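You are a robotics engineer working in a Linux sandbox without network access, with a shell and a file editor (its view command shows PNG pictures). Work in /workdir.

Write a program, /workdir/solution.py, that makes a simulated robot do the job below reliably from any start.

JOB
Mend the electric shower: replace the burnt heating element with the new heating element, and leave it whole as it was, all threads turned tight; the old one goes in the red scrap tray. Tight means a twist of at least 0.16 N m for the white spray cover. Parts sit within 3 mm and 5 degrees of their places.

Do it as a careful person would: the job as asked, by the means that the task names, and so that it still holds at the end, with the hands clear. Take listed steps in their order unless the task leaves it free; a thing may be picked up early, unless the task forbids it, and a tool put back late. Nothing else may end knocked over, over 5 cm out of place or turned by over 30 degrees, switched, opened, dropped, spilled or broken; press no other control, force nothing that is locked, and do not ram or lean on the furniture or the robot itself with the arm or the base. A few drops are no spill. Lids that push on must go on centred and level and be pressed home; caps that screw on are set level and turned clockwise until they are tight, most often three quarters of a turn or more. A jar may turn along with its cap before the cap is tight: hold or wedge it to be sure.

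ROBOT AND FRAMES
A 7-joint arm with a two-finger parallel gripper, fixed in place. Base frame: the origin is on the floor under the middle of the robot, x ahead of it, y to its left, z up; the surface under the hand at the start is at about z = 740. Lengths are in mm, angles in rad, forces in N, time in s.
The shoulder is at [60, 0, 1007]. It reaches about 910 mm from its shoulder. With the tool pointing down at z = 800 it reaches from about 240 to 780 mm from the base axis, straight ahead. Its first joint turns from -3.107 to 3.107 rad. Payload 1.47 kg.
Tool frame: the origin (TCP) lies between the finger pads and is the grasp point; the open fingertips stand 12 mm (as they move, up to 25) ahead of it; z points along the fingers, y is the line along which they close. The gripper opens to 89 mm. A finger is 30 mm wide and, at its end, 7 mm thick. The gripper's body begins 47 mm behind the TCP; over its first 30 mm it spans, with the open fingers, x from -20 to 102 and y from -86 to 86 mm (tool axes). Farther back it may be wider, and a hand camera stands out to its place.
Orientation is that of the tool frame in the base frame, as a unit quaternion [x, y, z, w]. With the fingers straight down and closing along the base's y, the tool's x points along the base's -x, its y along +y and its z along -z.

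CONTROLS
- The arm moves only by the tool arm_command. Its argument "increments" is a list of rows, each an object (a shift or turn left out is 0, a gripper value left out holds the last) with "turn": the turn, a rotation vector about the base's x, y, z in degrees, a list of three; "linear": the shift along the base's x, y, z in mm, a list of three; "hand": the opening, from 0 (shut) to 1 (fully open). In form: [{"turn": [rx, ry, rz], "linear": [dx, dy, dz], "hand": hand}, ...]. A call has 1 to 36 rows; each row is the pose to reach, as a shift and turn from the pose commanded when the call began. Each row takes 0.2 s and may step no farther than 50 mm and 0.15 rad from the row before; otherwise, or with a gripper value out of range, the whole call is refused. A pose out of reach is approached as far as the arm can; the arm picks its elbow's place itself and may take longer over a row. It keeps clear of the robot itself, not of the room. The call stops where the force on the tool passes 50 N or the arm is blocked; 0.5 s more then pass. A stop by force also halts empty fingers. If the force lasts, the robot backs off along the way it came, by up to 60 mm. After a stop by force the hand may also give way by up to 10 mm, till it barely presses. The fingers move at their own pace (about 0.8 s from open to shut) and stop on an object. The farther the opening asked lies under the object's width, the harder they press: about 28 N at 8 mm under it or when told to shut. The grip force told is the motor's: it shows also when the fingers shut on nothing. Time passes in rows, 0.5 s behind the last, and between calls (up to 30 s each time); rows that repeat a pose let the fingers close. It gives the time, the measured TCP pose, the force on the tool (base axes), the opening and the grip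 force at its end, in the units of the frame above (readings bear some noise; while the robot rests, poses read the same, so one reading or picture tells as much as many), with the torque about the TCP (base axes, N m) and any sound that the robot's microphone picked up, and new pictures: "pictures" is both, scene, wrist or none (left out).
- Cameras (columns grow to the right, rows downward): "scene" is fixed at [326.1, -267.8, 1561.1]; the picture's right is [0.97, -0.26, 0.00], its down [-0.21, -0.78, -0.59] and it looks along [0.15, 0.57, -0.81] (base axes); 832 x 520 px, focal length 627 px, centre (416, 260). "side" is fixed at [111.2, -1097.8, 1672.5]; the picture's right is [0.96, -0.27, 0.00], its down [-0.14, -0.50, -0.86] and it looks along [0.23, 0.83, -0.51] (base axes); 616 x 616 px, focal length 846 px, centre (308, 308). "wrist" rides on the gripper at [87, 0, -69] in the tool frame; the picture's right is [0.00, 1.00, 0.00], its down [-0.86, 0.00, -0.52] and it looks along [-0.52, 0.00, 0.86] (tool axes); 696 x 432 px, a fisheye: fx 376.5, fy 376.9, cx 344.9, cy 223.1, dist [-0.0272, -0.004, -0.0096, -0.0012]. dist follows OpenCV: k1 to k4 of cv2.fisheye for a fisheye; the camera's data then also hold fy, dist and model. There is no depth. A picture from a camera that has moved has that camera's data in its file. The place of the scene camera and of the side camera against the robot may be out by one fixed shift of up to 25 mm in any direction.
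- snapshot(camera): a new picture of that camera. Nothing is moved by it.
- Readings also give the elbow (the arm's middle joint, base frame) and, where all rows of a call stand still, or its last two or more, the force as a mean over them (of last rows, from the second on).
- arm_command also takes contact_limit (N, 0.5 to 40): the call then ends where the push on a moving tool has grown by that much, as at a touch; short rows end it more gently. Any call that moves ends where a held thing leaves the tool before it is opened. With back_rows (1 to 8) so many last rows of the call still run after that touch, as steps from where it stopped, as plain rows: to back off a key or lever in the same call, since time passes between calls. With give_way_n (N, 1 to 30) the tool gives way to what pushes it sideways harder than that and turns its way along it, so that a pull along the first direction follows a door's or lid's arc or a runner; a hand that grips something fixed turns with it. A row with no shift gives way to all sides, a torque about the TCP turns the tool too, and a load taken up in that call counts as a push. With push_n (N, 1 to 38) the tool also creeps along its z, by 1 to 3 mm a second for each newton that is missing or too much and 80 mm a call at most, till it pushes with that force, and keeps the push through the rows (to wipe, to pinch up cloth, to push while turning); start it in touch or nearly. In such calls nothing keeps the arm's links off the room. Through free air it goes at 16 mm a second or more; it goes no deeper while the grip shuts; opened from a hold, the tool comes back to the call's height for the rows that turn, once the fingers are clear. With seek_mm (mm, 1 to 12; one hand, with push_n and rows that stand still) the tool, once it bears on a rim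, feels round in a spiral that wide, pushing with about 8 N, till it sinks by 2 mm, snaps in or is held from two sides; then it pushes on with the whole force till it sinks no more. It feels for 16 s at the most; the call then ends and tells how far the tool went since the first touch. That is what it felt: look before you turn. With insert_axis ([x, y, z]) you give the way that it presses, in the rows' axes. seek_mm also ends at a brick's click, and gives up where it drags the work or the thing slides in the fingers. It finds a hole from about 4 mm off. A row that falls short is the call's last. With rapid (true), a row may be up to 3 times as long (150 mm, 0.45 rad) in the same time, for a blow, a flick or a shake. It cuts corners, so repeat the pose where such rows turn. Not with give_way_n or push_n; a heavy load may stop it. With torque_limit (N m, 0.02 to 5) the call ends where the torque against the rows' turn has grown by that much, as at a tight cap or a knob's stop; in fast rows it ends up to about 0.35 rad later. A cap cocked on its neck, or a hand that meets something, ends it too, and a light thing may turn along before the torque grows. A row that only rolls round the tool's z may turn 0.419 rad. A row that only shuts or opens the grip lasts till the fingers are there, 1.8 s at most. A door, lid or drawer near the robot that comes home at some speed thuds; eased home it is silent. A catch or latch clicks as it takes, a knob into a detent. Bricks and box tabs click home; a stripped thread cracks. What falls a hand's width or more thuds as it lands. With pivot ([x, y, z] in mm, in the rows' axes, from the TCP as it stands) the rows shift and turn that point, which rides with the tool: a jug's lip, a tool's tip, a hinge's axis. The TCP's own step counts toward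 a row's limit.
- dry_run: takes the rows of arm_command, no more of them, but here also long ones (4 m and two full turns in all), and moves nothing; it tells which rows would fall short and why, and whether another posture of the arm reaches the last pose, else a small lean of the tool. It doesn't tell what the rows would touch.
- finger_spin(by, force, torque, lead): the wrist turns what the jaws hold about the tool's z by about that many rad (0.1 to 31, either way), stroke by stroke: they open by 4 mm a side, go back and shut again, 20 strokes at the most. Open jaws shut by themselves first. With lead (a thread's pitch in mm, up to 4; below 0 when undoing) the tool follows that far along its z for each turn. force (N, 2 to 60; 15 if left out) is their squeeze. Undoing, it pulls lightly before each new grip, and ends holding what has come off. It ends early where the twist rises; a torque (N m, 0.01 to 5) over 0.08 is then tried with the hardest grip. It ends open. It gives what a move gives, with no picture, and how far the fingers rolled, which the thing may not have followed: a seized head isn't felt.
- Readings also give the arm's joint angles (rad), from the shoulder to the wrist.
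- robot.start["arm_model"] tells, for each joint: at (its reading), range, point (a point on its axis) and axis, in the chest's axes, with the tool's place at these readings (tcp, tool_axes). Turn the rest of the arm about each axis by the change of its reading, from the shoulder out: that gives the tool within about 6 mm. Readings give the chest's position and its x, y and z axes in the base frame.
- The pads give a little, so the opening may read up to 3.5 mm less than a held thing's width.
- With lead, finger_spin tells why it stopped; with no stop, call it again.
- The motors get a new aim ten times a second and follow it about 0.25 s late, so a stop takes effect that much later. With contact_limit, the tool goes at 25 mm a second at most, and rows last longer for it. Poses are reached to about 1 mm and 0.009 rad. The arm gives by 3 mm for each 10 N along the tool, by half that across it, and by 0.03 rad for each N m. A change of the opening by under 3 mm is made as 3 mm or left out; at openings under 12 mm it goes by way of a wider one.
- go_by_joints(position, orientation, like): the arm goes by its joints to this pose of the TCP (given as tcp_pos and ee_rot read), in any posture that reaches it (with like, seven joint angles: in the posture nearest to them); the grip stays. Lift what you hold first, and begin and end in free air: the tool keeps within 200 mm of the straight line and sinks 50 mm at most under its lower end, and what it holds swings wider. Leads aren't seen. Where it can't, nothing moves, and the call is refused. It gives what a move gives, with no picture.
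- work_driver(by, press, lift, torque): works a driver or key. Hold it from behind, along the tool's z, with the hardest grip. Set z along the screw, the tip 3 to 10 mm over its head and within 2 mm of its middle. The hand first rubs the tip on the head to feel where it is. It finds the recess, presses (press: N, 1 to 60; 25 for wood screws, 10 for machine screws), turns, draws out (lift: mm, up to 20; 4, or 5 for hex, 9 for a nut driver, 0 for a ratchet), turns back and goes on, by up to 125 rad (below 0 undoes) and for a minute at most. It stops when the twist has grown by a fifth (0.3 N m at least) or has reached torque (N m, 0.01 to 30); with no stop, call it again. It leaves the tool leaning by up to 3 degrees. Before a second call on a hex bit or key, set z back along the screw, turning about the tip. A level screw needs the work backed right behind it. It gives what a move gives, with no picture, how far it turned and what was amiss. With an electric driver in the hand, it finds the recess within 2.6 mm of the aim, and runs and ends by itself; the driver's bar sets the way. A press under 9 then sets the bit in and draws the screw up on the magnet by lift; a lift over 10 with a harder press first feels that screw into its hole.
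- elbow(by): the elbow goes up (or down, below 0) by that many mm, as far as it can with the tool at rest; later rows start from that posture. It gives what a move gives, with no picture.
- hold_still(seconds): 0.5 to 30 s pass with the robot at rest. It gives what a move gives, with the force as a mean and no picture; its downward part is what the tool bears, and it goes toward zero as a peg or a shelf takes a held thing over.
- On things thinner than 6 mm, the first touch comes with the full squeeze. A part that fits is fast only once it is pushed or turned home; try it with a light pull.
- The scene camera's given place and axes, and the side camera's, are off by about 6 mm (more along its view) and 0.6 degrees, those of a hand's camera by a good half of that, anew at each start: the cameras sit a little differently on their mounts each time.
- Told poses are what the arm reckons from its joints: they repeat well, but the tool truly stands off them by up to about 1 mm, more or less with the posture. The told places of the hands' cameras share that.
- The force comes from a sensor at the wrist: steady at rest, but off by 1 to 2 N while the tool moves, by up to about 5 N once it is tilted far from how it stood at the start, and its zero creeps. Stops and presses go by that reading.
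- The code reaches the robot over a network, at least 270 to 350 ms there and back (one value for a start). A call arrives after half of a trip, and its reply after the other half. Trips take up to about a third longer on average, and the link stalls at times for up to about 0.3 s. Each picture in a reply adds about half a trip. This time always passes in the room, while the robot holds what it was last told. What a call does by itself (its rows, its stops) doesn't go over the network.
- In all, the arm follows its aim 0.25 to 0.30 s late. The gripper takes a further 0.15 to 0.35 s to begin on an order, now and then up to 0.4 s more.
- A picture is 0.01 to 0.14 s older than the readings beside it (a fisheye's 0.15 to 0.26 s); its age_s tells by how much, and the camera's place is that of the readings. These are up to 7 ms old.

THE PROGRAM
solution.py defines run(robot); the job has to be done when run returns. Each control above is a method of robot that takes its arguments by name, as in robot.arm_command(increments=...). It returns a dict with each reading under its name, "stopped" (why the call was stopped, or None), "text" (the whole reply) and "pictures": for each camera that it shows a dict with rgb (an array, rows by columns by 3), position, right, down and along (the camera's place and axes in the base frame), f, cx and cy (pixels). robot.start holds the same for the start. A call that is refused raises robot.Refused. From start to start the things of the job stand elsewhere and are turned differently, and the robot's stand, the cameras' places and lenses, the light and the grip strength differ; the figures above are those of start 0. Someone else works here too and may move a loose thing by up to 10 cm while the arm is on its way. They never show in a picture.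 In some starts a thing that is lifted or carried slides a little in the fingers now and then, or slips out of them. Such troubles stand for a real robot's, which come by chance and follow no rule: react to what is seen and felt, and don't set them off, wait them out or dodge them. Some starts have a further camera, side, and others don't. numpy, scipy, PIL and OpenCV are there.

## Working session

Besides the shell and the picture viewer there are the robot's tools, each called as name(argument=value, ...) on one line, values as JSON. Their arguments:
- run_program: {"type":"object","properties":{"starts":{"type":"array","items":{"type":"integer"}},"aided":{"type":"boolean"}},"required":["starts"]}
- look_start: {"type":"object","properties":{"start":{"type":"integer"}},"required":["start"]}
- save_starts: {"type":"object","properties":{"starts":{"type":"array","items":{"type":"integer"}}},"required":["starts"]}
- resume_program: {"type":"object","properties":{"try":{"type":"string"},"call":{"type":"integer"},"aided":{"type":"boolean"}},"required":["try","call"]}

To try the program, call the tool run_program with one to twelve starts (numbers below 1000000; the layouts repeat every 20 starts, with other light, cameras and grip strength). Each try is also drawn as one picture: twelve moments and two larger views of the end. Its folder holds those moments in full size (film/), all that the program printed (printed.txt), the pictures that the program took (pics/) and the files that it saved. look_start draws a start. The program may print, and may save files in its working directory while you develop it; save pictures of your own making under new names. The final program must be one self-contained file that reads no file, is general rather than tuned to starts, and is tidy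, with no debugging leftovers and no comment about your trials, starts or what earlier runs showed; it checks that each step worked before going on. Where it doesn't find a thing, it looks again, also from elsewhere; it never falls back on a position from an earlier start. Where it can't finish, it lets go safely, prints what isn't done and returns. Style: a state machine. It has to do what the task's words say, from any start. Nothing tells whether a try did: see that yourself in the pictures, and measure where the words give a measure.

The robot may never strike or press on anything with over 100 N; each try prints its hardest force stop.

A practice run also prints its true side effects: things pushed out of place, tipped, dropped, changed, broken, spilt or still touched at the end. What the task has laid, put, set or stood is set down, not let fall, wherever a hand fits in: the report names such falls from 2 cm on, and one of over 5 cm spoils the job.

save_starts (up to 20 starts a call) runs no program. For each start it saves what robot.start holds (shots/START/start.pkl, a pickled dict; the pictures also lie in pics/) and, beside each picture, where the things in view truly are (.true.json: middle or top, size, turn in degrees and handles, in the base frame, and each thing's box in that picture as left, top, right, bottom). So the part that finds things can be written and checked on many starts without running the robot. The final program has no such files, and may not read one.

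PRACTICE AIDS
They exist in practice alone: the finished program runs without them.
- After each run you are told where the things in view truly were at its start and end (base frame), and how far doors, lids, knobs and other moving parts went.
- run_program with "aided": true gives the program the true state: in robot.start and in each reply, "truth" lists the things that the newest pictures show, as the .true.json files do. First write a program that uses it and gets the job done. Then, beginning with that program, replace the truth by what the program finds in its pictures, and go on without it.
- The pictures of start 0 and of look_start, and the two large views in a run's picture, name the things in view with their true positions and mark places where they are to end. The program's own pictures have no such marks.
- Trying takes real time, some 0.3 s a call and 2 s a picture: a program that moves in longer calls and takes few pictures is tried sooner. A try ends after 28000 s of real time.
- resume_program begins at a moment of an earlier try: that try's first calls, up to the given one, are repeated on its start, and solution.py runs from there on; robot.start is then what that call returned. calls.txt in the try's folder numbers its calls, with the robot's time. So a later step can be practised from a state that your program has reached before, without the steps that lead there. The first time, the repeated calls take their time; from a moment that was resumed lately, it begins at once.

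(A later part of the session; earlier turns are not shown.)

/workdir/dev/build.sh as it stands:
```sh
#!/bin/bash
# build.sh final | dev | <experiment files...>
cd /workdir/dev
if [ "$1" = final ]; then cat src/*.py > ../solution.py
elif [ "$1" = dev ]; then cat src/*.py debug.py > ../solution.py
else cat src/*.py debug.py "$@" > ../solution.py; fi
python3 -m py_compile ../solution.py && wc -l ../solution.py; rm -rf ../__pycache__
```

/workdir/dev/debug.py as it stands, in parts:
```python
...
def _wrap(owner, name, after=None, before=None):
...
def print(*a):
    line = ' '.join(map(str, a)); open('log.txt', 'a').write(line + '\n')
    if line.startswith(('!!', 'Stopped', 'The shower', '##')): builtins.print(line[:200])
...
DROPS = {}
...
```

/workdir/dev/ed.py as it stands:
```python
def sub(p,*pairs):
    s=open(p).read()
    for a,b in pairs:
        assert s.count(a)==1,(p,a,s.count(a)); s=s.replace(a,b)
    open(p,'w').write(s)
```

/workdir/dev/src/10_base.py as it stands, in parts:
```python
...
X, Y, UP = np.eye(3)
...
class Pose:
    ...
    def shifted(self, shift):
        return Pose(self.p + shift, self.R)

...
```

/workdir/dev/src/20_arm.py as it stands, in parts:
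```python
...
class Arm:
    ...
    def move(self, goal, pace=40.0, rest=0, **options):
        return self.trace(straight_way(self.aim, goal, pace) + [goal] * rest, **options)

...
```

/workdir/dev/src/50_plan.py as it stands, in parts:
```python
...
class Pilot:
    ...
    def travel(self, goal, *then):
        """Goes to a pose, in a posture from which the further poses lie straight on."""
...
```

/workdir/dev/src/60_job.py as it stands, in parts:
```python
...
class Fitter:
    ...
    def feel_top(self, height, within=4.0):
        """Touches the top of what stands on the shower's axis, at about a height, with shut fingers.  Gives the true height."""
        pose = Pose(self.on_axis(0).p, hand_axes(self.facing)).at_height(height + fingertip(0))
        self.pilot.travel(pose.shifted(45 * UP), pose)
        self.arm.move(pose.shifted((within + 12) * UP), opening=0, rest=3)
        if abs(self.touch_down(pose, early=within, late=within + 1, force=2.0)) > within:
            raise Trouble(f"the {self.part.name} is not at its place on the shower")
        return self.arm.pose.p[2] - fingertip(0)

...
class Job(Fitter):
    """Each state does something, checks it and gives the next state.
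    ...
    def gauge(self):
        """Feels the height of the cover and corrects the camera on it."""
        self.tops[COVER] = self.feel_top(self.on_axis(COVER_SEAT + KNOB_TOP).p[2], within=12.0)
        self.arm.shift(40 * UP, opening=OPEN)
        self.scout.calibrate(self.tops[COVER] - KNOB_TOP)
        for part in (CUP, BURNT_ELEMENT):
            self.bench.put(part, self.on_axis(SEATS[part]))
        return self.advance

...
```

```bash
cd /workdir/dev; cat debug.py; cat sum.sh; cat off.py; cat ed.py
```

```text
# ======== development hooks
import pickle, sys, time, functools, traceback, builtins
np.set_printoptions(precision=2, suppress=True, linewidth=200)
_N = [0]; STATE = ['v']; _CALLS = [0]; _G = globals(); _AG = [0]; _J = [None]; TRUTH = {}
def _look(self, load=()):
    reply = self.arm.robot.snapshot(camera="wrist"); _CALLS[0] += 1
    picture = reply["pictures"]["wrist"]
    self.truth = {t['name']: t for t in reply.get("truth") or [] if 'centre' in t}; TRUTH.update(self.truth)
    fr = sys._getframe(1)
    while fr.f_code.co_name in ('new', 'look_at', '<listcomp>') and fr.f_back: fr = fr.f_back
    tag = STATE[0] + '-' + fr.f_code.co_name; j = _J[0]
    pickle.dump(dict(pic=picture, p=self.arm.pose.p, R=self.arm.pose.R, opening=self.arm.opening, truth=reply.get('truth'), tint=self.tint, load=load,
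                     mount=(self.mount.p, self.mount.R), q=self.arm.joints, t=self.arm.reply['t'], part=j and j.part.name, height=j and j.bench.height,
                     floor=fr.f_locals.get('floor'), shower=j and j.scout.shower and (j.scout.shower.p, j.scout.shower.R)), open('%03d_%s.pkl' % (_N[0], tag), 'wb'))
    view = View(picture, self.arm.pose, self.arm.opening, self, load); view.n = _N[0]; view.truth = self.truth
    _N[0] += 1
    return view
Camera.look = _look
NAMES = {'blue cup': 'blue chamber cup', 'spray cover': 'white spray cover', 'scrap tray': 'red scrap tray'}
def _truth(view, shape): return view.truth.get(NAMES.get(shape.name, shape.name))
def _vs(view, shape, pose):
    t = _truth(view, shape)
    if not pose: return 'None truth %s' % (t and (t['centre'], t['yaw'], t['tilt']),)
    c = pose @ ([0, 0, -29.5] if shape.name == COVER.name else [0, 0, 0])
    return 'at %s tilt %.1f' % (c.round(1), tilt_of(pose.R[:, 2])) + (' err %s (yaw %s tilt %s)' % ((c - t['centre']).round(1), t['yaw'], t['tilt']) if t else '')
def _wrap(owner, name, after=None, before=None):
    old = getattr(owner, name) if not isinstance(owner, dict) else owner[name]
    @functools.wraps(old)
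    def new(*a, **k):
        if before: before(*a, **k)
        r = old(*a, **k)
        if after: after(r, *a, **k)
        return r
    if isinstance(owner, dict): owner[name] = new
    else: setattr(owner, name, new)
_D = [0]
def _dump(j):
    b = j.bench; P = lambda p: p and (p.p, p.R); _D[0] += 1
    if _D[0] > 12: return
    start = {k: v for k, v in j.arm.robot.start.items() if k in ('arm_model', 'chest position', 'chest axes')}
    pickle.dump(dict(start=start, poses={s.name: P(p) for s, p in b.poses.items()}, table=b.table, gap=b.gap_to_unknown.astype(np.float32), height=b.height, shower=P(j.scout.shower), part=j.part.name,
                     in_hand=P(j.in_hand), pose=P(j.arm.pose), q=j.arm.joints, opening=j.arm.opening, holding=j.arm.holding, mount=P(j.camera.mount), step=j.step), open('bench%02d.pkl' % _D[0], 'wb'))
def _state(name):
    old = getattr(Job, name)
    @functools.wraps(old)
    def new(self):
        STATE[0] = name; _J[0] = self
        if name not in ('decide', 'advance'): print('== %s %s t=%.0f call %d' % (name, self.part.name.split()[0], self.arm.reply['t'], _CALLS[0]))
        try: return old(self)
        except (Trouble, self.arm.robot.Refused) as e:
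            print('!! %d %s: %s | p %s op %.0f call %d' % (self.step, name, e, self.arm.pose.p.round(), self.arm.opening, _CALLS[0]))
            _dump(self)
            print('   q', self.arm.joints, [f.name for f in traceback.extract_tb(e.__traceback__) if f.name != 'new'])
            if 'short' in str(e) or 'slipped' in str(e): print('   ', self.arm.reply['text'][-500:].split('elbow')[-1].split('chest pos')[0].replace('\n', ' | '))
            raise
    setattr(Job, name, new)
_names = list(Job.__dict__)
for _n in _names[_names.index('survey'):]:
    if callable(Job.__dict__[_n]) and Job.__dict__[_n].__code__.co_argcount == 1: _state(_n)
def _read(r, self, reply):
    if reply is not self.robot.start: _CALLS[0] += 1
    if 'heard' in reply['text']: print('   HEARD', reply['text'].split('heard:')[1].split('\n')[0], 't', reply['t'], 'call', _CALLS[0], self.pose.p)
_wrap(Arm, 'read', _read)
_wrap(_G, 'fit_shape', lambda r, *a, **k: _AG.__setitem__(0, r[1]))
_wrap(_G, 'measure', lambda r, views, shape, guess: print('   measure', views[-1].n, shape.name, _vs(views[-1], shape, r), 'agree %s' % _AG[0] if shape is not COVER else ''))
_wrap(Scout, 'examine', lambda r, self, shape, *a: print('   examined', _N[0], shape.name, _vs(self.camera, shape, r), 'agree %s' % _AG[0]))
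_wrap(Bench, 'bears', lambda r, self, shape, points, within: r or within != 15 or print('   not borne', points.mean(0)))
_wrap(_G, 'unevenness', lambda r, view, face: print('   uneven %.3f' % r, view.n, 'face tilt %.0f' % tilt_of(face.R[:, 2])))
_wrap(_G, 'calibrate', lambda r, cam, *a: print('   calibrated', r.p, cam.mount.p))
_wrap(Scout, 'chart', lambda r, self, *a: print('   shower', self.shower.p, round(heading_of(self.shower.R[:, 0]), 2)))
_wrap(Scout, 'socket_is_empty', lambda r, *a: print('   socket empty', r))
_wrap(Pilot, 'unwind', before=lambda self: print('   UNWIND', self.arm.pose.p, self.arm.joints), after=lambda r, self: print('   unwound', self.arm.joints))
_wrap(Fitter, 'touch_down', lambda r, self, *a, **k: print('   touch %.1f' % r, self.arm.pose.p, 'F', self.arm.force))
_wrap(Fitter, 'shut', lambda r, self, *a: STATE[0] in ('unscrew', 'tighten') or print('   shut', self.arm.opening, 'gf', self.arm.reply['grasp_force'], 'p', self.arm.pose.p))
_wrap(Fitter, 'look_in_hand', lambda r, self: self.part in ELEMENTS or print('   in hand', r, _N[0] - 1, self.in_hand.p, 'pitch %.1f' % self.pitches()[0], _vs(self.camera, self.part, self.arm.pose @ self.in_hand), _AG[0]))
_wrap(Fitter, 'best', lambda r, self, e: print('   grasp', r.pose.p, 'pitch %.0f' % (np.degrees(np.arcsin(r.pose.R[2, 0]))), 'heading %.0f' % heading_of(np.cross(r.pose.R[:, 1], -UP)), r.opening, r.width, 'cost %.1f' % r.cost, 'feel' * bool(r.feel), 'ready' * bool(r.ready)))
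_wrap(Fitter, 'parking', lambda r, self: print('   parking', r[0], 'heading %.0f pitch %.0f' % r[1:]))
_wrap(Arm, 'bear', lambda r, self, f, *a, **k: print('   bear', f, self.pose.p, 'F', self.force, self.reply['text'].split('chest axes')[1].split('\n', 1)[-1][:200] if 'seek_mm' in k else ''))
_wrap(_G, 'find_pins', lambda r, view, e: print('   pins', view.n, None if r is None else (e.inverse() @ r.p, view.hand.inverse() @ r.p), _AG[0], (lambda t: t and (t['centre'], t['tilt']))(_truth(view, NEW_ELEMENT))))
_wrap(_G, 'find_socket', lambda r, view, s: print('   holes', r and s.inverse() @ r.p))
def _trace(r, self, poses, opening=None, **k):
    if STATE[0] == 'plug' and k.get('contact_limit') in (3, 6):
        loc = sys._getframe(2).f_back.f_locals
        print('   tap', r, self.pose.p, 'aimed', poses[-1].p, 'F', self.force, (loc['socket'].inverse() @ self.pose @ loc['tips']) if 'belief' in loc else '')
    if len(poses) > 3 and not k and np.linalg.norm(self.pose.p - self.aim.p) > 2: print('   OFF', self.pose.p - self.aim.p, self.force)
_wrap(Arm, 'trace', _trace)
_wrap(Fitter, 'turn_knob', lambda r, self, *a, **k: r and print('   tight at', a, self.arm.twist))
_wrap(Fitter, 'release', before=lambda self, *a: print('   release', self.part.name, self.arm.pose.p, 'T', self.arm.twist))
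_wrap(_G, 'fit_cover', lambda r, view, guess, level=True: STATE[0] == 'inspect' and print('   inspect', r and (r[0].p - guess.p, tilt_of(r[0].R[:, 2]))))
def print(*a):
    line = ' '.join(map(str, a)); open('log.txt', 'a').write(line + '\n')
    if line.startswith(('!!', 'Stopped', 'The shower', '##')): builtins.print(line[:200])
# ---- drop tests: open the fingers somewhere along a carry
DROPS = {}
_RNG = [None]; _PLAN = [None]
_old_trace = Arm.trace
def _drop_trace(self, poses, opening=None, **limits):
    j = _J[0]
    if _RNG[0] is None: _RNG[0] = np.random.default_rng(int(self.robot.start['pictures']['wrist']['rgb'].astype(int).sum()) + DROPS.get('seed', 0))
    if j is None or not j.in_hand or not self.holding: _PLAN[0] = None; return _old_trace(self, poses, opening, **limits)
    if _PLAN[0] is None:
        key = j.step; DROPS.setdefault('done', {}); n = DROPS['done'].get(key, 0)
        _PLAN[0] = _RNG[0].uniform(*DROPS.get('range', (0, 500))) if n < DROPS.get('most', 1) and _RNG[0].random() < DROPS.get(key, 0) else 1e9
    way = np.cumsum([np.linalg.norm(b.p - a.p) for a, b in zip([self.aim] + poses, poses)])
    if limits or way[-1] < _PLAN[0]: _PLAN[0] -= way[-1]; return _old_trace(self, poses, opening, **limits)
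    k = int(np.argmax(way >= _PLAN[0])); first = max(0, k - 14)
    if first: _old_trace(self, poses[:first], opening)
    part = poses[first:k + 3]
    rows = [{"linear": s[:3].tolist(), "turn": np.degrees(s[3:]).tolist()} for s in map(self.aim.step_to, part)]
    rows[k - first]['hand'] = min(self.opening + 12, 89) / 89
    self.holding = False; self.read(self.robot.arm_command(increments=rows + rows[-1:] * 3)); self.aim = self.pose
    DROPS['done'][j.step] = DROPS['done'].get(j.step, 0) + 1
    T = {}
    for cam in ('scene', 'wrist'): T.update({t['name']: t for t in self.robot.snapshot(camera=cam).get('truth') or [] if 'centre' in t}); _CALLS[0] += 1
    t = T.get(NAMES.get(j.part.name, j.part.name)); s = j.scout.shower.p
    print('## drop', j.step, 'at', (poses[k].p - s).round(), '->', t and ((np.array(t['centre']) - s).round(), t['tilt']))
    raise Trouble("the part has slipped from the fingers (test)")
Arm.trace = _drop_trace
#!/bin/bash
# summary of the logs of a batch
for r in /workdir/runs/$1_*; do echo "-- $(basename $r) $(grep '^==' $r/log.txt | tail -1)"; grep -E "${2:-^!!|##|UNWIND}" $r/log.txt | cut -c1-${3:-170}; done
"""offline loader"""
import glob, pickle, os, sys, time
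for f in sorted(glob.glob('/workdir/dev/src/*.py')): exec(compile(open(f).read(), f, 'exec'))
np.set_printoptions(precision=2, suppress=True, linewidth=170)
LAY=pickle.load(open('/workdir/dev/layouts.pkl','rb'))
class FakeCam(Camera):
    def __init__(s): pass
def load(run, pat='*', cam=None):
    out=[]; fs=sorted(glob.glob(f'/workdir/runs/{run}/[0-9]*_{pat}.pkl')) if isinstance(pat,str) else [glob.glob(f'/workdir/runs/{run}/{i:03d}_*.pkl')[0] for i in pat]
    for f in fs:
        d=pickle.load(open(f,'rb'))
        if True:
            cam=FakeCam(); cam.mount=Pose(*d['mount'])
            cam.tint=d.get('tint')
            if cam.tint is None and 'table_tint' in globals(): cam.tint=table_tint(pickle.load(open(f'/workdir/shots/{int(run.split("start")[1])%20}/start.pkl','rb'))['pictures']['wrist']['rgb'])
        v=View(d['pic'],Pose(d['p'],d['R']),d['opening'],cam,d.get('load',())); v.d=d; v.name=os.path.basename(f)[:-4]
        v.truth={t['name']:t for t in d['truth'] or [] if 'centre' in t}; out.append(v)
    return out
RUNS=sorted([os.path.basename(f) for f in glob.glob('/workdir/runs/019_*')+glob.glob('/workdir/runs/020_*')],key=lambda s:int(s.split('start')[1]))
def save(ims,cols,out='a',scale=1):
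    ims=[np.dstack([i]*3) if i.ndim==2 else i for i in ims]
    ims=[cv2.resize(np.clip(i,0,255).astype(np.uint8),None,fx=scale,fy=scale,interpolation=cv2.INTER_AREA if scale<1 else cv2.INTER_CUBIC) for i in ims]
    H=max(i.shape[0] for i in ims); W=max(i.shape[1] for i in ims)
    ims=[cv2.copyMakeBorder(i,0,H-i.shape[0],0,W-i.shape[1],0) for i in ims]
    while len(ims)%cols: ims.append(ims[0]*0)
    cv2.imwrite(f'/workdir/tmp/{out}.png',np.vstack([np.hstack(ims[i:i+cols]) for i in range(0,len(ims),cols)])[:,:,::-1])
SHAPES={s.name:s for s in (NEW_ELEMENT,BURNT_ELEMENT,CUP,COVER,TRAY,BOARD,SHOWER_BODY,ROBOT)}
def job_from(run,n=1):
    d=pickle.load(open(f'/workdir/runs/{run}/bench{n:02d}.pkl','rb')); P=lambda p:p and Pose(*p)
    j=Job.__new__(Job); a=j.arm=Arm.__new__(Arm); a.kinematics=Kinematics(d['start']); a.pose=a.aim=P(d['pose']); a.joints=d['q']; a.opening=d['opening']; a.holding=d['holding']
    j.camera=FakeCam(); j.camera.arm=a; j.camera.mount=P(d['mount']); b=j.bench=Bench(d['height']); b.table=d['table']; b.gap_to_unknown=d['gap']
    for k,p in d['poses'].items(): b.put(SHAPES[k],P(p))
    j.pilot=Pilot(a,j.camera,b); j.scout=Scout(j.pilot); j.scout.shower=P(d['shower']); j.part=SHAPES[d['part']]; j.in_hand=None; j.failed_grasps=[]; j.step=d['step']; j.fitting=j.step>2
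    if d['in_hand']: j.carry(P(d['in_hand']))
    return j
def sub(p,*pairs):
    s=open(p).read()
    for a,b in pairs:
        assert s.count(a)==1,(p,a,s.count(a)); s=s.replace(a,b)
    open(p,'w').write(s)
```

```bash
cd /workdir/dev; ./build.sh final
```

```text
1729 ../solution.py
```

run_program(starts=[500,501,502,503,504,505,506,507])

```text
start 500: the program ran to its end; ended at 742 s after 329 calls; force stops 0; side effects: none; picture: runs/047_start500/film.png
truly, at the start (base frame, mm): new heating element middle [483.0, 226.0, 754.0], turned -98.0 degrees; white spray cover middle [570.0, 150.0, 850.0], turned -90.0 degrees; red scrap tray top [458.0, 16.0, 744.0], turned -60.0 degrees; red scrap tray middle [458.0, 16.0, 754.0], turned -60.0 degrees
truly, at the end (base frame, mm): new heating element middle [570.0, 150.0, 838.0], turned 92.0 degrees; white spray cover middle [570.0, 150.0, 850.0], turned -8.0 degrees; burnt heating element middle [465.0, 8.0, 753.0], turned 29.0 degrees; red scrap tray top [458.0, 16.0, 744.0], turned -60.0 degrees; red scrap tray middle [458.0, 16.0, 754.0], turned -60.0 degrees; element board middle [510.0, 340.0, 749.0], turned -90.0 degrees; leaflet middle [778.0, 399.0, 873.0], turned -81.0 degrees
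The shower is mended.

start 501: the program ran to its end; ended at 760 s after 344 calls; force stops 0; side effects: none; picture: runs/047_start501/film.png
truly, at the start (base frame, mm): new heating element middle [618.0, 488.0, 749.0], turned 41.0 degrees; white spray cover middle [570.0, 350.0, 850.0], turned -90.0 degrees; red scrap tray top [441.0, 206.0, 744.0], turned -123.0 degrees
truly, at the end (base frame, mm): new heating element middle [570.0, 350.0, 838.0], turned 90.0 degrees; white spray cover middle [570.0, 350.0, 850.0], turned 148.0 degrees; burnt heating element middle [446.0, 217.0, 753.0], turned 147.0 degrees; red scrap tray top [441.0, 206.0, 744.0], turned -123.0 degrees; red scrap tray middle [441.0, 206.0, 754.0], turned -123.0 degrees; element board middle [510.0, 540.0, 749.0], turned -90.0 degrees; leaflet middle [813.0, 429.0, 873.0], turned -85.0 degrees
The shower is mended.

start 502: the program ran to its end; ended at 718 s after 315 calls; force stops 0; side effects: none; picture: runs/047_start502/film.png
truly, at the start (base frame, mm): new heating element middle [470.0, 303.0, 749.0], turned -178.0 degrees; white spray cover middle [570.0, 250.0, 850.0], turned -90.0 degrees; red scrap tray top [484.0, 68.0, 744.0], turned -55.0 degrees
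truly, at the end (base frame, mm): new heating element middle [570.0, 250.0, 838.0], turned 90.0 degrees; white spray cover middle [570.0, 250.0, 850.0], turned 159.0 degrees; burnt heating element middle [489.0, 61.0, 753.0], turned 35.0 degrees; red scrap tray top [484.0, 68.0, 744.0], turned -55.0 degrees; red scrap tray middle [484.0, 68.0, 754.0], turned -55.0 degrees; element board middle [510.0, 440.0, 749.0], turned -90.0 degrees; leaflet middle [843.0, 412.0, 873.0], turned -79.0 degrees
The shower is mended.

start 503: the program ran to its end; ended at 688 s after 305 calls; force stops 0; side effects: none; picture: runs/047_start503/film.png
truly, at the start (base frame, mm): new heating element middle [578.0, 621.0, 749.0], turned 125.0 degrees; white spray cover middle [570.0, 400.0, 850.0], turned -90.0 degrees; red scrap tray top [397.0, 313.0, 744.0], turned -105.0 degrees
truly, at the end (base frame, mm): new heating element middle [570.0, 400.0, 838.0], turned 89.0 degrees; white spray cover middle [570.0, 400.0, 850.0], turned 148.0 degrees; burnt heating element middle [400.0, 320.0, 753.0], turned 166.0 degrees; red scrap tray top [397.0, 313.0, 744.0], turned -105.0 degrees; red scrap tray middle [397.0, 313.0, 754.0], turned -105.0 degrees; element board middle [510.0, 590.0, 749.0], turned -90.0 degrees; leaflet middle [829.0, 517.0, 873.0], turned -85.0 degrees
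The shower is mended.

start 504: the program ran to its end; ended at 707 s after 314 calls; force stops 0; side effects: none; picture: runs/047_start504/film.png
truly, at the start (base frame, mm): new heating element middle [449.0, -140.0, 749.0], turned 102.0 degrees; white spray cover middle [570.0, -350.0, 850.0], turned -90.0 degrees; red scrap tray top [448.0, -526.0, 744.0], turned -101.0 degrees
truly, at the end (base frame, mm): new heating element middle [570.0, -350.0, 838.0], turned 90.0 degrees; white spray cover middle [570.0, -350.0, 850.0], turned -146.0 degrees; burnt heating element middle [453.0, -514.0, 753.0], turned 169.0 degrees; red scrap tray top [448.0, -526.0, 744.0], turned -101.0 degrees; element board middle [510.0, -160.0, 749.0], turned -90.0 degrees; red scrap tray middle [448.0, -526.0, 754.0], turned -101.0 degrees; leaflet middle [763.0, -21.0, 873.0], turned -96.0 degrees
The shower is mended.

start 505: the program ran to its end; ended at 833 s after 325 calls; force stops 0; side effects: none; picture: runs/047_start505/film.png
truly, at the start (base frame, mm): new heating element middle [432.0, 463.0, 749.0], turned 164.0 degrees; white spray cover middle [570.0, 250.0, 850.0], turned -90.0 degrees; red scrap tray top [531.0, -6.0, 744.0], turned -58.0 degrees
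truly, at the end (base frame, mm): new heating element middle [432.0, 463.0, 749.0], turned 164.0 degrees; white spray cover middle [570.0, 250.0, 850.0], turned -90.0 degrees; red scrap tray top [531.0, -6.0, 744.0], turned -58.0 degrees; element board middle [510.0, 440.0, 749.0], turned -90.0 degrees; red scrap tray middle [531.0, -6.0, 754.0], turned -58.0 degrees; leaflet middle [818.0, 508.0, 873.0], turned -97.0 degrees
Stopped: the spray cover is not at its place on the shower.  Not done: taking the spray cover off; taking the blue cup off; putting the burnt heating element into the scrap tray; plugging the new heating element in; putting the blue cup back on; screwing the spray cover on tight

start 506: the program ran to its end; ended at 661 s after 287 calls; force stops 0; side effects: none; picture: runs/047_start506/film.png
truly, at the start (base frame, mm): new heating element middle [434.0, 400.0, 749.0], turned -102.0 degrees; white spray cover middle [570.0, 250.0, 850.0], turned -90.0 degrees; red scrap tray top [527.0, 59.0, 744.0], turned -125.0 degrees; red scrap tray middle [527.0, 59.0, 754.0], turned -125.0 degrees
truly, at the end (base frame, mm): new heating element middle [570.0, 250.0, 838.0], turned 90.0 degrees; white spray cover middle [570.0, 250.0, 850.0], turned 160.0 degrees; burnt heating element middle [531.0, 54.0, 753.0], turned 53.0 degrees; red scrap tray top [527.0, 59.0, 744.0], turned -125.0 degrees; red scrap tray middle [527.0, 59.0, 754.0], turned -125.0 degrees; element board middle [510.0, 440.0, 749.0], turned -90.0 degrees; leaflet middle [853.0, 424.0, 873.0], turned -91.0 degrees
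The shower is mended.

start 507: the program ran to its end; ended at 700 s after 304 calls; force stops 0; side effects: none; picture: runs/047_start507/film.png
truly, at the start (base frame, mm): new heating element middle [618.0, 399.0, 749.0], turned 88.0 degrees; white spray cover middle [570.0, 300.0, 850.0], turned -90.0 degrees; red scrap tray top [559.0, 86.0, 744.0], turned -123.0 degrees
truly, at the end (base frame, mm): new heating element middle [570.0, 300.0, 838.0], turned 91.0 degrees; white spray cover middle [570.0, 300.0, 850.0], turned 156.0 degrees; burnt heating element middle [555.0, 83.0, 753.0], turned -34.0 degrees; red scrap tray top [559.0, 86.0, 744.0], turned -123.0 degrees; element board middle [510.0, 490.0, 749.0], turned -90.0 degrees; red scrap tray middle [559.0, 86.0, 754.0], turned -123.0 degrees; leaflet middle [809.0, 599.0, 873.0], turned -81.0 degrees
The shower is mended.
```

```bash
cd /workdir/runs/047_start505; ls; ls pics | head -20; ls pics | wc -l; head -50 calls.txt | cut -c1-220
```

```text
calls.txt
film
film.png
pics
printed.txt
solution.py
000_scene.json
000_scene.png
000_side.json
000_side.png
000_wrist.json
000_wrist.png
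002_wrist.json
002_wrist.png
005_wrist.json
005_wrist.png
008_wrist.json
008_wrist.png
010_wrist.json
010_wrist.png
013_wrist.json
013_wrist.png
015_wrist.json
015_wrist.png
018_wrist.json
018_wrist.png
230
1 4.8 s arm_command
2 5.2 s snapshot
3 8.3 s arm_command
4 8.7 s snapshot
5 11.8 s arm_command
6 12.2 s snapshot
7 14.8 s arm_command
8 15.2 s snapshot
9 18.4 s arm_command
10 18.8 s snapshot
11 21.9 s arm_command
12 22.3 s snapshot
13 24.6 s arm_command
14 25.0 s snapshot
15 42.6 s arm_command
16 44.9 s arm_command
17 46.6 s arm_command
18 48.5 s arm_command
19 49.8 s arm_command
20 52.3 s arm_command
21 55.9 s arm_command
22 56.3 s snapshot
23 59.2 s arm_command
24 59.6 s snapshot
25 62.7 s arm_command
26 63.1 s snapshot
27 67.3 s arm_command
28 67.7 s snapshot
29 70.3 s arm_command
30 70.7 s snapshot
31 74.0 s arm_command
32 74.4 s snapshot
33 76.7 s arm_command
34 77.0 s snapshot
35 95.2 s arm_command
36 97.5 s arm_command
37 99.3 s arm_command
38 101.5 s arm_command
39 102.8 s arm_command
40 105.3 s arm_command
41 107.8 s arm_command
42 108.2 s snapshot
43 111.2 s arm_command
44 111.7 s snapshot
45 114.8 s arm_command
46 115.1 s snapshot
47 119.3 s arm_command
48 119.7 s snapshot
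49 122.3 s arm_command
50 122.7 s snapshot
```

View /workdir/runs/047_start505/film.png

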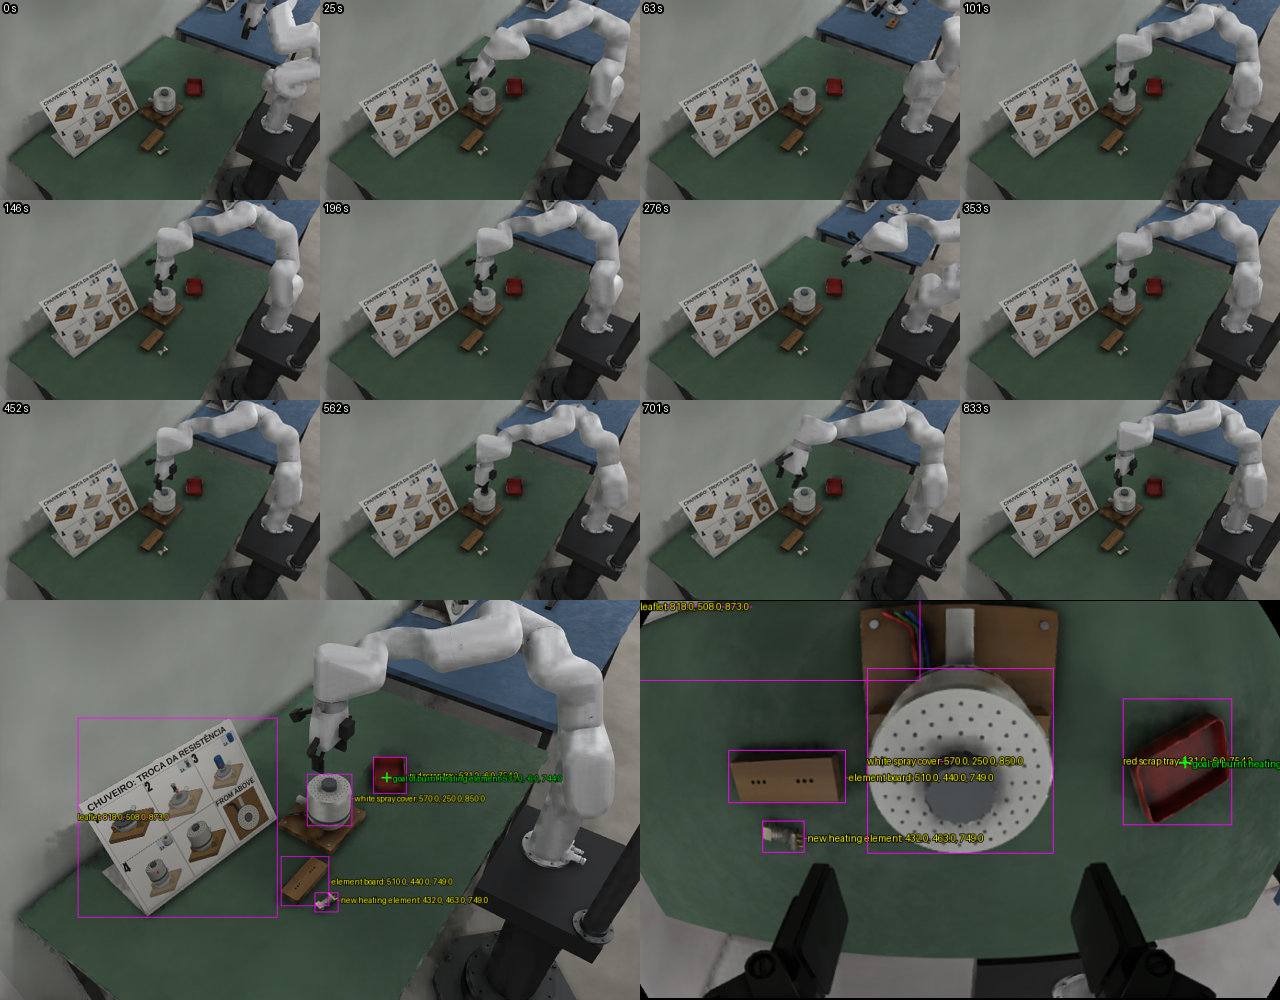

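```bash
cd /workdir/dev; cat > exp.py <<'EOF'
PATIENCE = 3
def _tr(r, self, poses, opening=None, **k):
    if STATE[0] == 'gauge': print('   trace', r, self.pose.p, 'aim', poses[-1].p, 'F', self.force, 'op', self.opening, k, self.reply['stopped'])
_wrap(Arm, 'trace', _tr)
_old_adv = Job.advance
Job.advance = lambda self: None
EOF
./build.sh exp.py
```

```text
1854 ../solution.py
```

run_program(starts=[505], aided=true)

```text
start 505: the program ran to its end; ended at 156 s after 61 calls; force stops 0; side effects: none; picture: runs/048_start505/film.png
truly, at the start (base frame, mm): new heating element middle [432.0, 463.0, 749.0], turned 164.0 degrees; white spray cover middle [570.0, 250.0, 850.0], turned -90.0 degrees; red scrap tray top [531.0, -6.0, 744.0], turned -58.0 degrees
truly, at the end (base frame, mm): new heating element middle [432.0, 463.0, 749.0], turned 164.0 degrees; white spray cover middle [570.0, 250.0, 850.0], turned -90.0 degrees; red scrap tray top [531.0, -6.0, 744.0], turned -58.0 degrees; element board middle [510.0, 440.0, 749.0], turned -90.0 degrees; red scrap tray middle [531.0, -6.0, 754.0], turned -58.0 degrees; leaflet middle [818.0, 508.0, 873.0], turned -97.0 degrees
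!! -1 gauge: the spray cover is not at its place on the shower | p [570. 250. 922.] op 0 call 17
!! -1 gauge: the spray cover is not at its place on the shower | p [571. 250. 921.] op 0 call 37
!! -1 gauge: the spray cover is not at its place on the shower | p [570. 250. 922.] op 0 call 58
Stopped: the spray cover is not at its place on the shower.  Not done: taking the spray cover off; taking the blue cup off; putting the burnt heating element into the scrap tray; plugging the new heat
```

```bash
cd /workdir/runs; ls -d 048*; cut -c1-220 048_start505/log.txt | head -60
```

```text
048_start505
== survey spray t=0 call 0
   measure 3 spray cover at [570.5 249.7 835.2] tilt 0.0 err [  0.5  -0.3 -14.8] (yaw -90.0 tilt 0) 
   measure 6 scrap tray at [531.3  -6.5 739.7] tilt 0.0 agree [0.91]
   measure 6 element board at [510.8 440.3 734.7] tilt 0.0 err [  0.8   0.3 -14.3] (yaw -90.0 tilt 0) agree [0.95]
   measure 6 new heating element at [432.2 464.1 734.7] tilt 90.0 err [  0.2   1.1 -14.3] (yaw 164.0 tilt 90) agree [0.8  0.09]
   shower [570.55 249.7  725.7 ] 0.35
== gauge spray t=24 call 14
   trace False [570.1 248.8 951.4] aim [570.55 249.7  951.7 ] F [ 0.2  0.3 -0.3] op 88.8 {} None
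   trace False [570.1 249.4 930.5] aim [570.55 249.7  930.7 ] F [ 0.17  0.35 -0.31] op 0.0 {} None
   trace True [570.  249.7 921.6] aim [570.55 249.7  918.7 ] F [-0.1  0.   0.3] op 0.0 {'contact_limit': 5.0} stopped in row 3: the force on the tool changed by as much as was asked; the commanded pose now lies on the ro
   touch 14.9 [570.  249.7 921.6] F [-0.1  0.   0.3]
!! -1 gauge: the spray cover is not at its place on the shower | p [570. 250. 922.] op 0 call 17
   q [-0.15  0.46  0.73  1.69 -0.34  1.12  0.67] ['gauge', 'feel_top']
== recover spray t=46 call 17
   release spray cover [570.  249.7 921.6] T 0.0
== survey spray t=52 call 20
   measure 10 spray cover at [570.2 250.  835.4] tilt 0.0 err [  0.2  -0.  -14.6] (yaw -90.0 tilt 0) 
   measure 13 scrap tray at [530.9  -6.7 739.9] tilt 0.0 agree [0.95]
   measure 13 element board at [510.2 440.5 734.9] tilt 0.0 err [  0.2   0.5 -14.1] (yaw -90.0 tilt 0) agree [0.95]
   measure 13 new heating element at [431.8 463.9 734.9] tilt 90.0 err [ -0.2   0.9 -14.1] (yaw 164.0 tilt 90) agree [0.81 0.13]
   shower [570.23 249.97 725.91] 0.2
== gauge spray t=77 call 34
   trace False [570.1 250.  952.5] aim [570.23 249.97 951.91] F [0.1 0.5 0.2] op 88.8 {} None
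   trace False [570.4 249.6 931.2] aim [570.23 249.97 930.91] F [ 0.24  0.37 -0.2 ] op 0.0 {} None
   trace True [570.9 250.1 921.4] aim [570.23 249.97 918.91] F [-0.1  0.1  0.2] op 0.0 {'contact_limit': 5.0} stopped in row 3: the force on the tool changed by as much as was asked; the commanded pose now lies on the ro
   touch 14.5 [570.9 250.1 921.4] F [-0.1  0.1  0.2]
!! -1 gauge: the spray cover is not at its place on the shower | p [571. 250. 921.] op 0 call 37
   q [ 0.13  0.39  0.38  1.69 -0.16  1.09  0.56] ['gauge', 'feel_top']
== recover spray t=99 call 37
   release spray cover [570.9 250.1 921.4] T 0.01
== survey spray t=105 call 40
   measure 17 spray cover at [570.3 249.8 835.5] tilt 0.0 err [  0.3  -0.2 -14.5] (yaw -90.0 tilt 0) 
   measure 20 scrap tray at [531.7  -7.1 740. ] tilt 0.0 agree [0.94]
   measure 20 element board at [511.  440.3 735. ] tilt 0.0 err [  1.    0.3 -14. ] (yaw -90.0 tilt 0) agree [0.93]
   measure 20 new heating element at [432.6 464.2 735. ] tilt 90.0 err [  0.6   1.2 -14. ] (yaw 164.0 tilt 90) agree [0.78 0.14]
   shower [570.26 249.84 725.96] 0.27
== gauge spray t=128 call 54
   trace False [570.  248.9 953. ] aim [570.26 249.84 951.96] F [0.2 0.2 0. ] op 88.8 {} None
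   trace False [570.1 250.  931.8] aim [570.26 249.84 930.96] F [ 0.13  0.39 -0.35] op 0.0 {} None
   trace False [570.1 249.7 921.4] aim [570.26 249.84 918.96] F [-0.7 -0.3  2.5] op 0.0 {'contact_limit': 5.0} None
   trace True [570.1 249.7 921.5] aim [570.26 249.84 893.96] F [0.2 0.1 0.6] op 0.0 {'contact_limit': 2.0} stopped in row 2: the force on the tool changed by as much as was asked; the commanded pose now lies on the row's
   touch 14.5 [570.1 249.7 921.5] F [0.2 0.1 0.6]
!! -1 gauge: the spray cover is not at its place on the shower | p [570. 250. 922.] op 0 call 58
   q [-0.07  0.43  0.63  1.69 -0.28  1.11  0.64] ['gauge', 'feel_top']
== give_up spray t=150 call 58
   release spray cover [570.1 249.7 921.5] T 0.02
Stopped: the spray cover is not at its place on the shower.  Not done: taking the spray cover off; taking the blue cup off; putting the burnt heating element into the scrap tray; plugging the new heating element in; putt
```

```bash
cd /workdir/runs; for f in 0[2-4]*/log.txt; do a=$(grep -m1 'measure.*spray cover.*err' $f | sed 's/.*err \[//; s/\].*//'); c=$(grep -m1 calibrated $f | sed 's/.*\] \[//; s/\]//'); [ -n "$c" ] && echo "$(dirname $f | sed 's/.*start//') | $a | $c"; done | sort -u -k1,1n | awk -F'|' '{print}' | head -100
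```

```text
0 | 1.1 2.9 4.3 |  81.39   0.41 -68.48
1 | 1.7 4.1 1.1 |  82.53   0.94 -72.09
2 | -0.9 -2.  -2.6 |  88.69   0.45 -73.55
3 | -2.3  3.2  2.4 |  83.12   1.36 -69.64
4 | 2.7 0.8 1.1 |  83.92   1.65 -71.63
5 |  6.4 -2.1 -3.4 |  83.51  -5.44 -76.48
6 | -3.1 -2.6  1.9 |  85.9   -2.2  -65.15
7 |  3.9  0.  -2.9 |  83.54  -1.61 -76.57
8 | -1.8 -9.4 -2.3 |  91.45  -3.52 -70.2 
9 |  1.1 -0.1  0.6 |  85.85  -1.39 -70.95
10 |  2.5 -3.3  3.3 |  82.96  -1.68 -68.49
11 | -0.1 -4.1 -4.4 |  87.55  -3.81 -74.95
12 |  0.3 -1.2 -3.5 |  86.27   1.31 -74.05
13 | 2.6 0.3 2.9 |  83.69  -1.38 -69.49
14 | -1.5  2.9 -5.6 |  87.03   2.52 -77.22
15 | -0.  -1.1 -0.2 |  86.15  -1.07 -70.99
16 |  5.3 -2.2  3.2 |  82.26  -3.71 -69.02
17 |  3.2 -0.7  5.9 |  80.02  -1.16 -64.84
18 | -2.3  3.2 -0.4 |  86.98   0.34 -68.62
19 |  4.  -3.2  5.  |  82.94  -5.26 -65.68
401 | -4.8  5.  -8.2 |  91.98   3.84 -75.86
420 | -1.7 -2.3 -0.1 |  89.01  -0.84 -67.19
421 | -3.6  1.7  1.8 |  85.75   2.36 -66.04
422 | 2.4 0.4 0.9 |  83.26  -1.92 -69.51
423 |  2.2  1.8 -0.6 |  85.69  -0.02 -70.92
424 | -1.9 -1.8 -2.3 |  87.22  -2.02 -71.54
425 | -1.   2.5  2.7 |  86.09   2.28 -66.28
426 | 1.  3.4 3.4 |  85.15   4.09 -66.42
427 |  2.1  6.6 -7.2 |  87.44   2.5  -77.03
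428 | 0.8 0.1 3.6 |  83.87  -0.36 -67.01
429 | 7.6 1.2 5.2 |  80.27   0.37 -66.75
430 |  2.   0.3 -1.6 |  86.95  -1.63 -70.77
431 | -1.   3.1 10.1 |  81.    -0.51 -60.68
432 |  1.4 -1.  -4.3 |  87.95  -3.05 -73.15
433 | -0.6 -3.  -5.7 |  90.86  -1.27 -72.41
434 | 3.8 0.6 0.9 |  82.69  -1.35 -69.36
435 | -0.1  2.3  2.1 |  86.07   0.53 -69.51
437 | 0.8 1.6 6.7 |  84.     0.25 -63.84
438 | -2.7 -3.3 -3.1 |  91.18  -0.28 -69.74
439 |  1.4 -3.2 -0.6 |  86.18  -3.86 -69.66
449 |  2.7  3.8 -5.9 |  89.7    3.79 -74.88
461 | 1.4 2.  1.6 |  84.72  -0.57 -69.39
462 | -1.4  2.6  0.6 |  87.08   2.23 -68.01
465 | -0.4  1.3  7.  |  83.12   0.59 -63.22
466 | -4.2  1.3 -3.6 |  91.33   0.33 -70.26
468 |  0.3 -0.6 -0.4 |  87.76   0.18 -68.73
473 |  1.2  0.8 -7.1 |  89.97   0.34 -75.82
475 |  5.7  1.  -0.4 |  85.65  -2.39 -71.15
479 |  2.   1.3 -2.4 |  85.32   0.42 -71.37
```

```bash
cd /workdir/dev; python3 - <<'EOF'
from ed import sub
sub('src/60_job.py',
("self.pilot.travel(pose.shifted(45 * UP), pose)\n        self.arm.move(pose.shifted((within + 12) * UP), opening=0, rest=3)",
 "self.pilot.travel(pose.shifted((within + 41) * UP), pose)\n        self.arm.move(pose.shifted((within + 12) * UP), opening=0, rest=3)"),
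("within=12.0)", "within=30.0)"))
EOF
cat > drops.py <<'EOF'
DROPS.update({0:1.0,1:0.0,2:0.0,3:0.0,4:0.0,5:0.6,'range':(10,300)})
EOF
./build.sh drops.py
```

```text
1849 ../solution.py
```

run_program(starts=[505,468,475,479,512,514], aided=true)

```text
start 505: the program ran to its end; ended at 1556 s after 596 calls; force stops 0; side effects: shower cover on the floor; picture: runs/049_start505/film.png
truly, at the start (base frame, mm): new heating element middle [432.0, 463.0, 749.0], turned 164.0 degrees; white spray cover middle [570.0, 250.0, 850.0], turned -90.0 degrees; red scrap tray top [531.0, -6.0, 744.0], turned -58.0 degrees
truly, at the end (base frame, mm): new heating element middle [432.0, 463.0, 749.0], turned 164.0 degrees; blue chamber cup middle [570.0, 250.0, 841.0], turned -90.0 degrees; white spray cover middle [-368.0, 378.0, 48.0], turned -161.0 degrees; red scrap tray top [531.0, -6.0, 744.0], turned -58.0 degrees; leaflet middle [818.0, 508.0, 873.0], turned -97.0 degrees; element board middle [510.0, 440.0, 749.0], turned -90.0 degrees; red scrap tray middle [531.0, -6.0, 754.0], turned -58.0 degrees
## drop 0 at [-93.  -0. 270.] -> (array([-925.,  133., -685.]), 163)
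!! 0 park: the part has slipped from the fingers (test) | p [ 415.  250. 1010.] op 52 call 104
!! 0 locate: the spray cover was not found | p [291. 536. 981.] op 89 call 217
!! 0 locate: the spray cover was not found | p [228. 572. 981.] op 89 call 335
!! 0 locate: the spray cover was not found | p [249. 289. 981.] op 89 call 461
!! 0 locate: the spray cover was not found | p [704. 244. 992.] op 89 call 593
Stopped: the spray cover was not found.  Not done: taking the spray cover off; taking the blue cup off; putting the burnt heating element into the scrap tray; plugging the new heating element in; putt

start 468: the program ran to its end; ended at 1395 s after 573 calls; force stops 0; side effects: none; picture: runs/049_start468/film.png
truly, at the start (base frame, mm): new heating element middle [472.0, 357.0, 749.0], turned 151.0 degrees; white spray cover middle [570.0, 350.0, 850.0], turned -90.0 degrees; red scrap tray top [593.0, 170.0, 744.0], turned -79.0 degrees; red scrap tray middle [593.0, 170.0, 754.0], turned -79.0 degrees
truly, at the end (base frame, mm): new heating element middle [472.0, 357.0, 749.0], turned 151.0 degrees; blue chamber cup middle [570.0, 350.0, 841.0], turned -90.0 degrees; white spray cover middle [250.0, -148.0, 797.0], turned 147.0 degrees; red scrap tray top [593.0, 170.0, 744.0], turned -79.0 degrees; red scrap tray middle [593.0, 170.0, 754.0], turned -79.0 degrees
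## drop 0 at [-112. -180.  270.] -> (array([-320., -498.,   57.]), 90)
!! 0 park: the part has slipped from the fingers (test) | p [ 419.  110. 1010.] op 52 call 100
!! 0 locate: the spray cover was not found | p [293. 549. 989.] op 88 call 224
!! 0 locate: the spray cover was not found | p [230. 580. 988.] op 88 call 341
!! 0 locate: the spray cover was not found | p [323. 204. 988.] op 88 call 455
!! 0 locate: the spray cover was not found | p [323. 203. 989.] op 88 call 570
Stopped: the spray cover was not found.  Not done: taking the spray cover off; taking the blue cup off; putting the burnt heating element into the scrap tray; plugging the new heating element in; putt

start 475: the program ran to its end; ended at 1348 s after 496 calls; force stops 0; side effects: shower cover on the floor; picture: runs/049_start475/film.png
truly, at the start (base frame, mm): new heating element middle [473.0, 317.0, 749.0], turned -19.0 degrees; white spray cover middle [570.0, 300.0, 850.0], turned -90.0 degrees; red scrap tray top [509.0, 115.0, 744.0], turned -99.0 degrees
truly, at the end (base frame, mm): new heating element middle [473.0, 317.0, 749.0], turned -19.0 degrees; blue chamber cup middle [570.0, 300.0, 841.0], turned -90.0 degrees; white spray cover middle [-590.0, -329.0, 57.0], turned 35.0 degrees; red scrap tray top [509.0, 115.0, 744.0], turned -99.0 degrees; red scrap tray middle [509.0, 115.0, 754.0], turned -99.0 degrees; element board middle [510.0, 490.0, 749.0], turned -90.0 degrees
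## drop 0 at [-84.  70. 270.] -> (array([-1116.,  -562.,  -666.]), 85)
!! 0 park: the part has slipped from the fingers (test) | p [ 431.  416. 1010.] op 52 call 91
!! 0 locate: the spray cover was not found | p [233. 578. 986.] op 88 call 187
!! 0 locate: the spray cover was not found | p [256. 280. 986.] op 88 call 297
!! 0 locate: the spray cover was not found | p [305. 538. 986.] op 88 call 404
!! 0 locate: the spray cover was not found | p [257. 282. 986.] op 88 call 493
Stopped: the spray cover was not found.  Not done: taking the spray cover off; taking the blue cup off; putting the burnt heating element into the scrap tray; plugging the new heating element in; putt

start 479: the program ran to its end; ended at 638 s after 245 calls; force stops 0; side effects: none; picture: runs/049_start479/film.png
truly, at the start (base frame, mm): new heating element middle [464.0, 341.0, 749.0], turned -61.0 degrees; white spray cover middle [570.0, 250.0, 850.0], turned -90.0 degrees; red scrap tray top [425.0, 50.0, 744.0], turned -110.0 degrees
truly, at the end (base frame, mm): new heating element middle [464.0, 341.0, 749.0], turned -61.0 degrees; white spray cover middle [613.0, 23.0, 797.0], turned 154.0 degrees; red scrap tray top [425.0, 50.0, 744.0], turned -110.0 degrees; red scrap tray middle [425.0, 50.0, 754.0], turned -110.0 degrees; element board middle [510.0, 440.0, 749.0], turned -90.0 degrees; leaflet middle [808.0, 478.0, 873.0], turned -79.0 degrees
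## drop 0 at [  15. -119.  269.] -> (array([ 122., -235.,   49.]), 176)
!! 0 park: the part has slipped from the fingers (test) | p [ 593.   70. 1010.] op 52 call 94
!! 0 pick: the grip missed the spray cover | p [646.  91. 810.] op 0 call 146
!! 0 pick: the grip missed the spray cover | p [646.  90. 810.] op 0 call 161
!! 0 pick: the grip missed the spray cover | p [646.  91. 811.] op 0 call 176
!! 0 pick: the grip missed the spray cover | p [645.  91. 810.] op 0 call 194
!! 0 pick: the grip missed the spray cover | p [647.  90. 810.] op 0 call 209
!! 0 pick: the grip missed the spray cover | p [646.  91. 810.] op 0 call 224
!! 0 pick: the grip missed the spray cover | p [646.  90. 809.] op 0 call 242
Stopped: the grip missed the spray cover.  Not done: taking the spray cover off; taking the blue cup off; putting the burnt heating element into the scrap tray; plugging the new heating element in; pu

start 512: the program ran to its end; ended at 760 s after 348 calls; force stops 0; side effects: none; picture: runs/049_start512/film.png
truly, at the start (base frame, mm): new heating element middle [599.0, 438.0, 749.0], turned -119.0 degrees; white spray cover middle [570.0, 250.0, 850.0], turned -90.0 degrees; red scrap tray top [417.0, 95.0, 744.0], turned -122.0 degrees; red scrap tray middle [417.0, 95.0, 754.0], turned -122.0 degrees
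truly, at the end (base frame, mm): new heating element middle [570.0, 250.0, 838.0], turned 90.0 degrees; white spray cover middle [570.0, 250.0, 850.0], turned 130.0 degrees; burnt heating element middle [422.0, 105.0, 753.0], turned 148.0 degrees; red scrap tray top [417.0, 95.0, 744.0], turned -122.0 degrees; element board middle [510.0, 440.0, 749.0], turned -90.0 degrees; red scrap tray middle [417.0, 95.0, 754.0], turned -122.0 degrees; leaflet middle [849.0, 430.0, 873.0], turned -82.0 degrees
## drop 0 at [-188.   16.  270.] -> (array([-331.,  -76.,   46.]), 0)
!! 0 park: the part has slipped from the fingers (test) | p [ 320.  270. 1010.] op 52 call 100
!! 4 pick: the grip missed the blue cup | p [339. 329. 795.] op 0 call 214
## drop 5 at [-331.  -76.  131.] -> (array([-336.,  -82.,   46.]), 0)
!! 5 pick: the part has slipped from the fingers (test) | p [239. 172. 886.] op 52 call 274
The shower is mended.

start 514: the program ran to its end; ended at 798 s after 356 calls; force stops 0; side effects: none; picture: runs/049_start514/film.png
truly, at the start (base frame, mm): new heating element middle [594.0, 604.0, 749.0], turned -46.0 degrees; white spray cover middle [570.0, 400.0, 850.0], turned -90.0 degrees; red scrap tray top [521.0, 170.0, 744.0], turned -87.0 degrees; red scrap tray middle [521.0, 170.0, 754.0], turned -87.0 degrees
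truly, at the end (base frame, mm): new heating element middle [570.0, 400.0, 838.0], turned 90.0 degrees; white spray cover middle [570.0, 400.0, 850.0], turned 146.0 degrees; burnt heating element middle [519.0, 163.0, 753.0], turned 2.0 degrees; red scrap tray top [521.0, 170.0, 744.0], turned -87.0 degrees; element board middle [510.0, 590.0, 749.0], turned -90.0 degrees; red scrap tray middle [521.0, 170.0, 754.0], turned -87.0 degrees; leaflet middle [845.0, 591.0, 873.0], turned -86.0 degrees
## drop 0 at [-178.    7.  270.] -> (array([-330.,  -23.,   46.]), 0)
!! 0 park: the part has slipped from the fingers (test) | p [ 321.  409. 1011.] op 52 call 93
## drop 5 at [-330.  -23.  130.] -> (array([-351.,  -34.,   46.]), 0)
!! 5 pick: the part has slipped from the fingers (test) | p [240. 377. 884.] op 52 call 278
The shower is mended.
```

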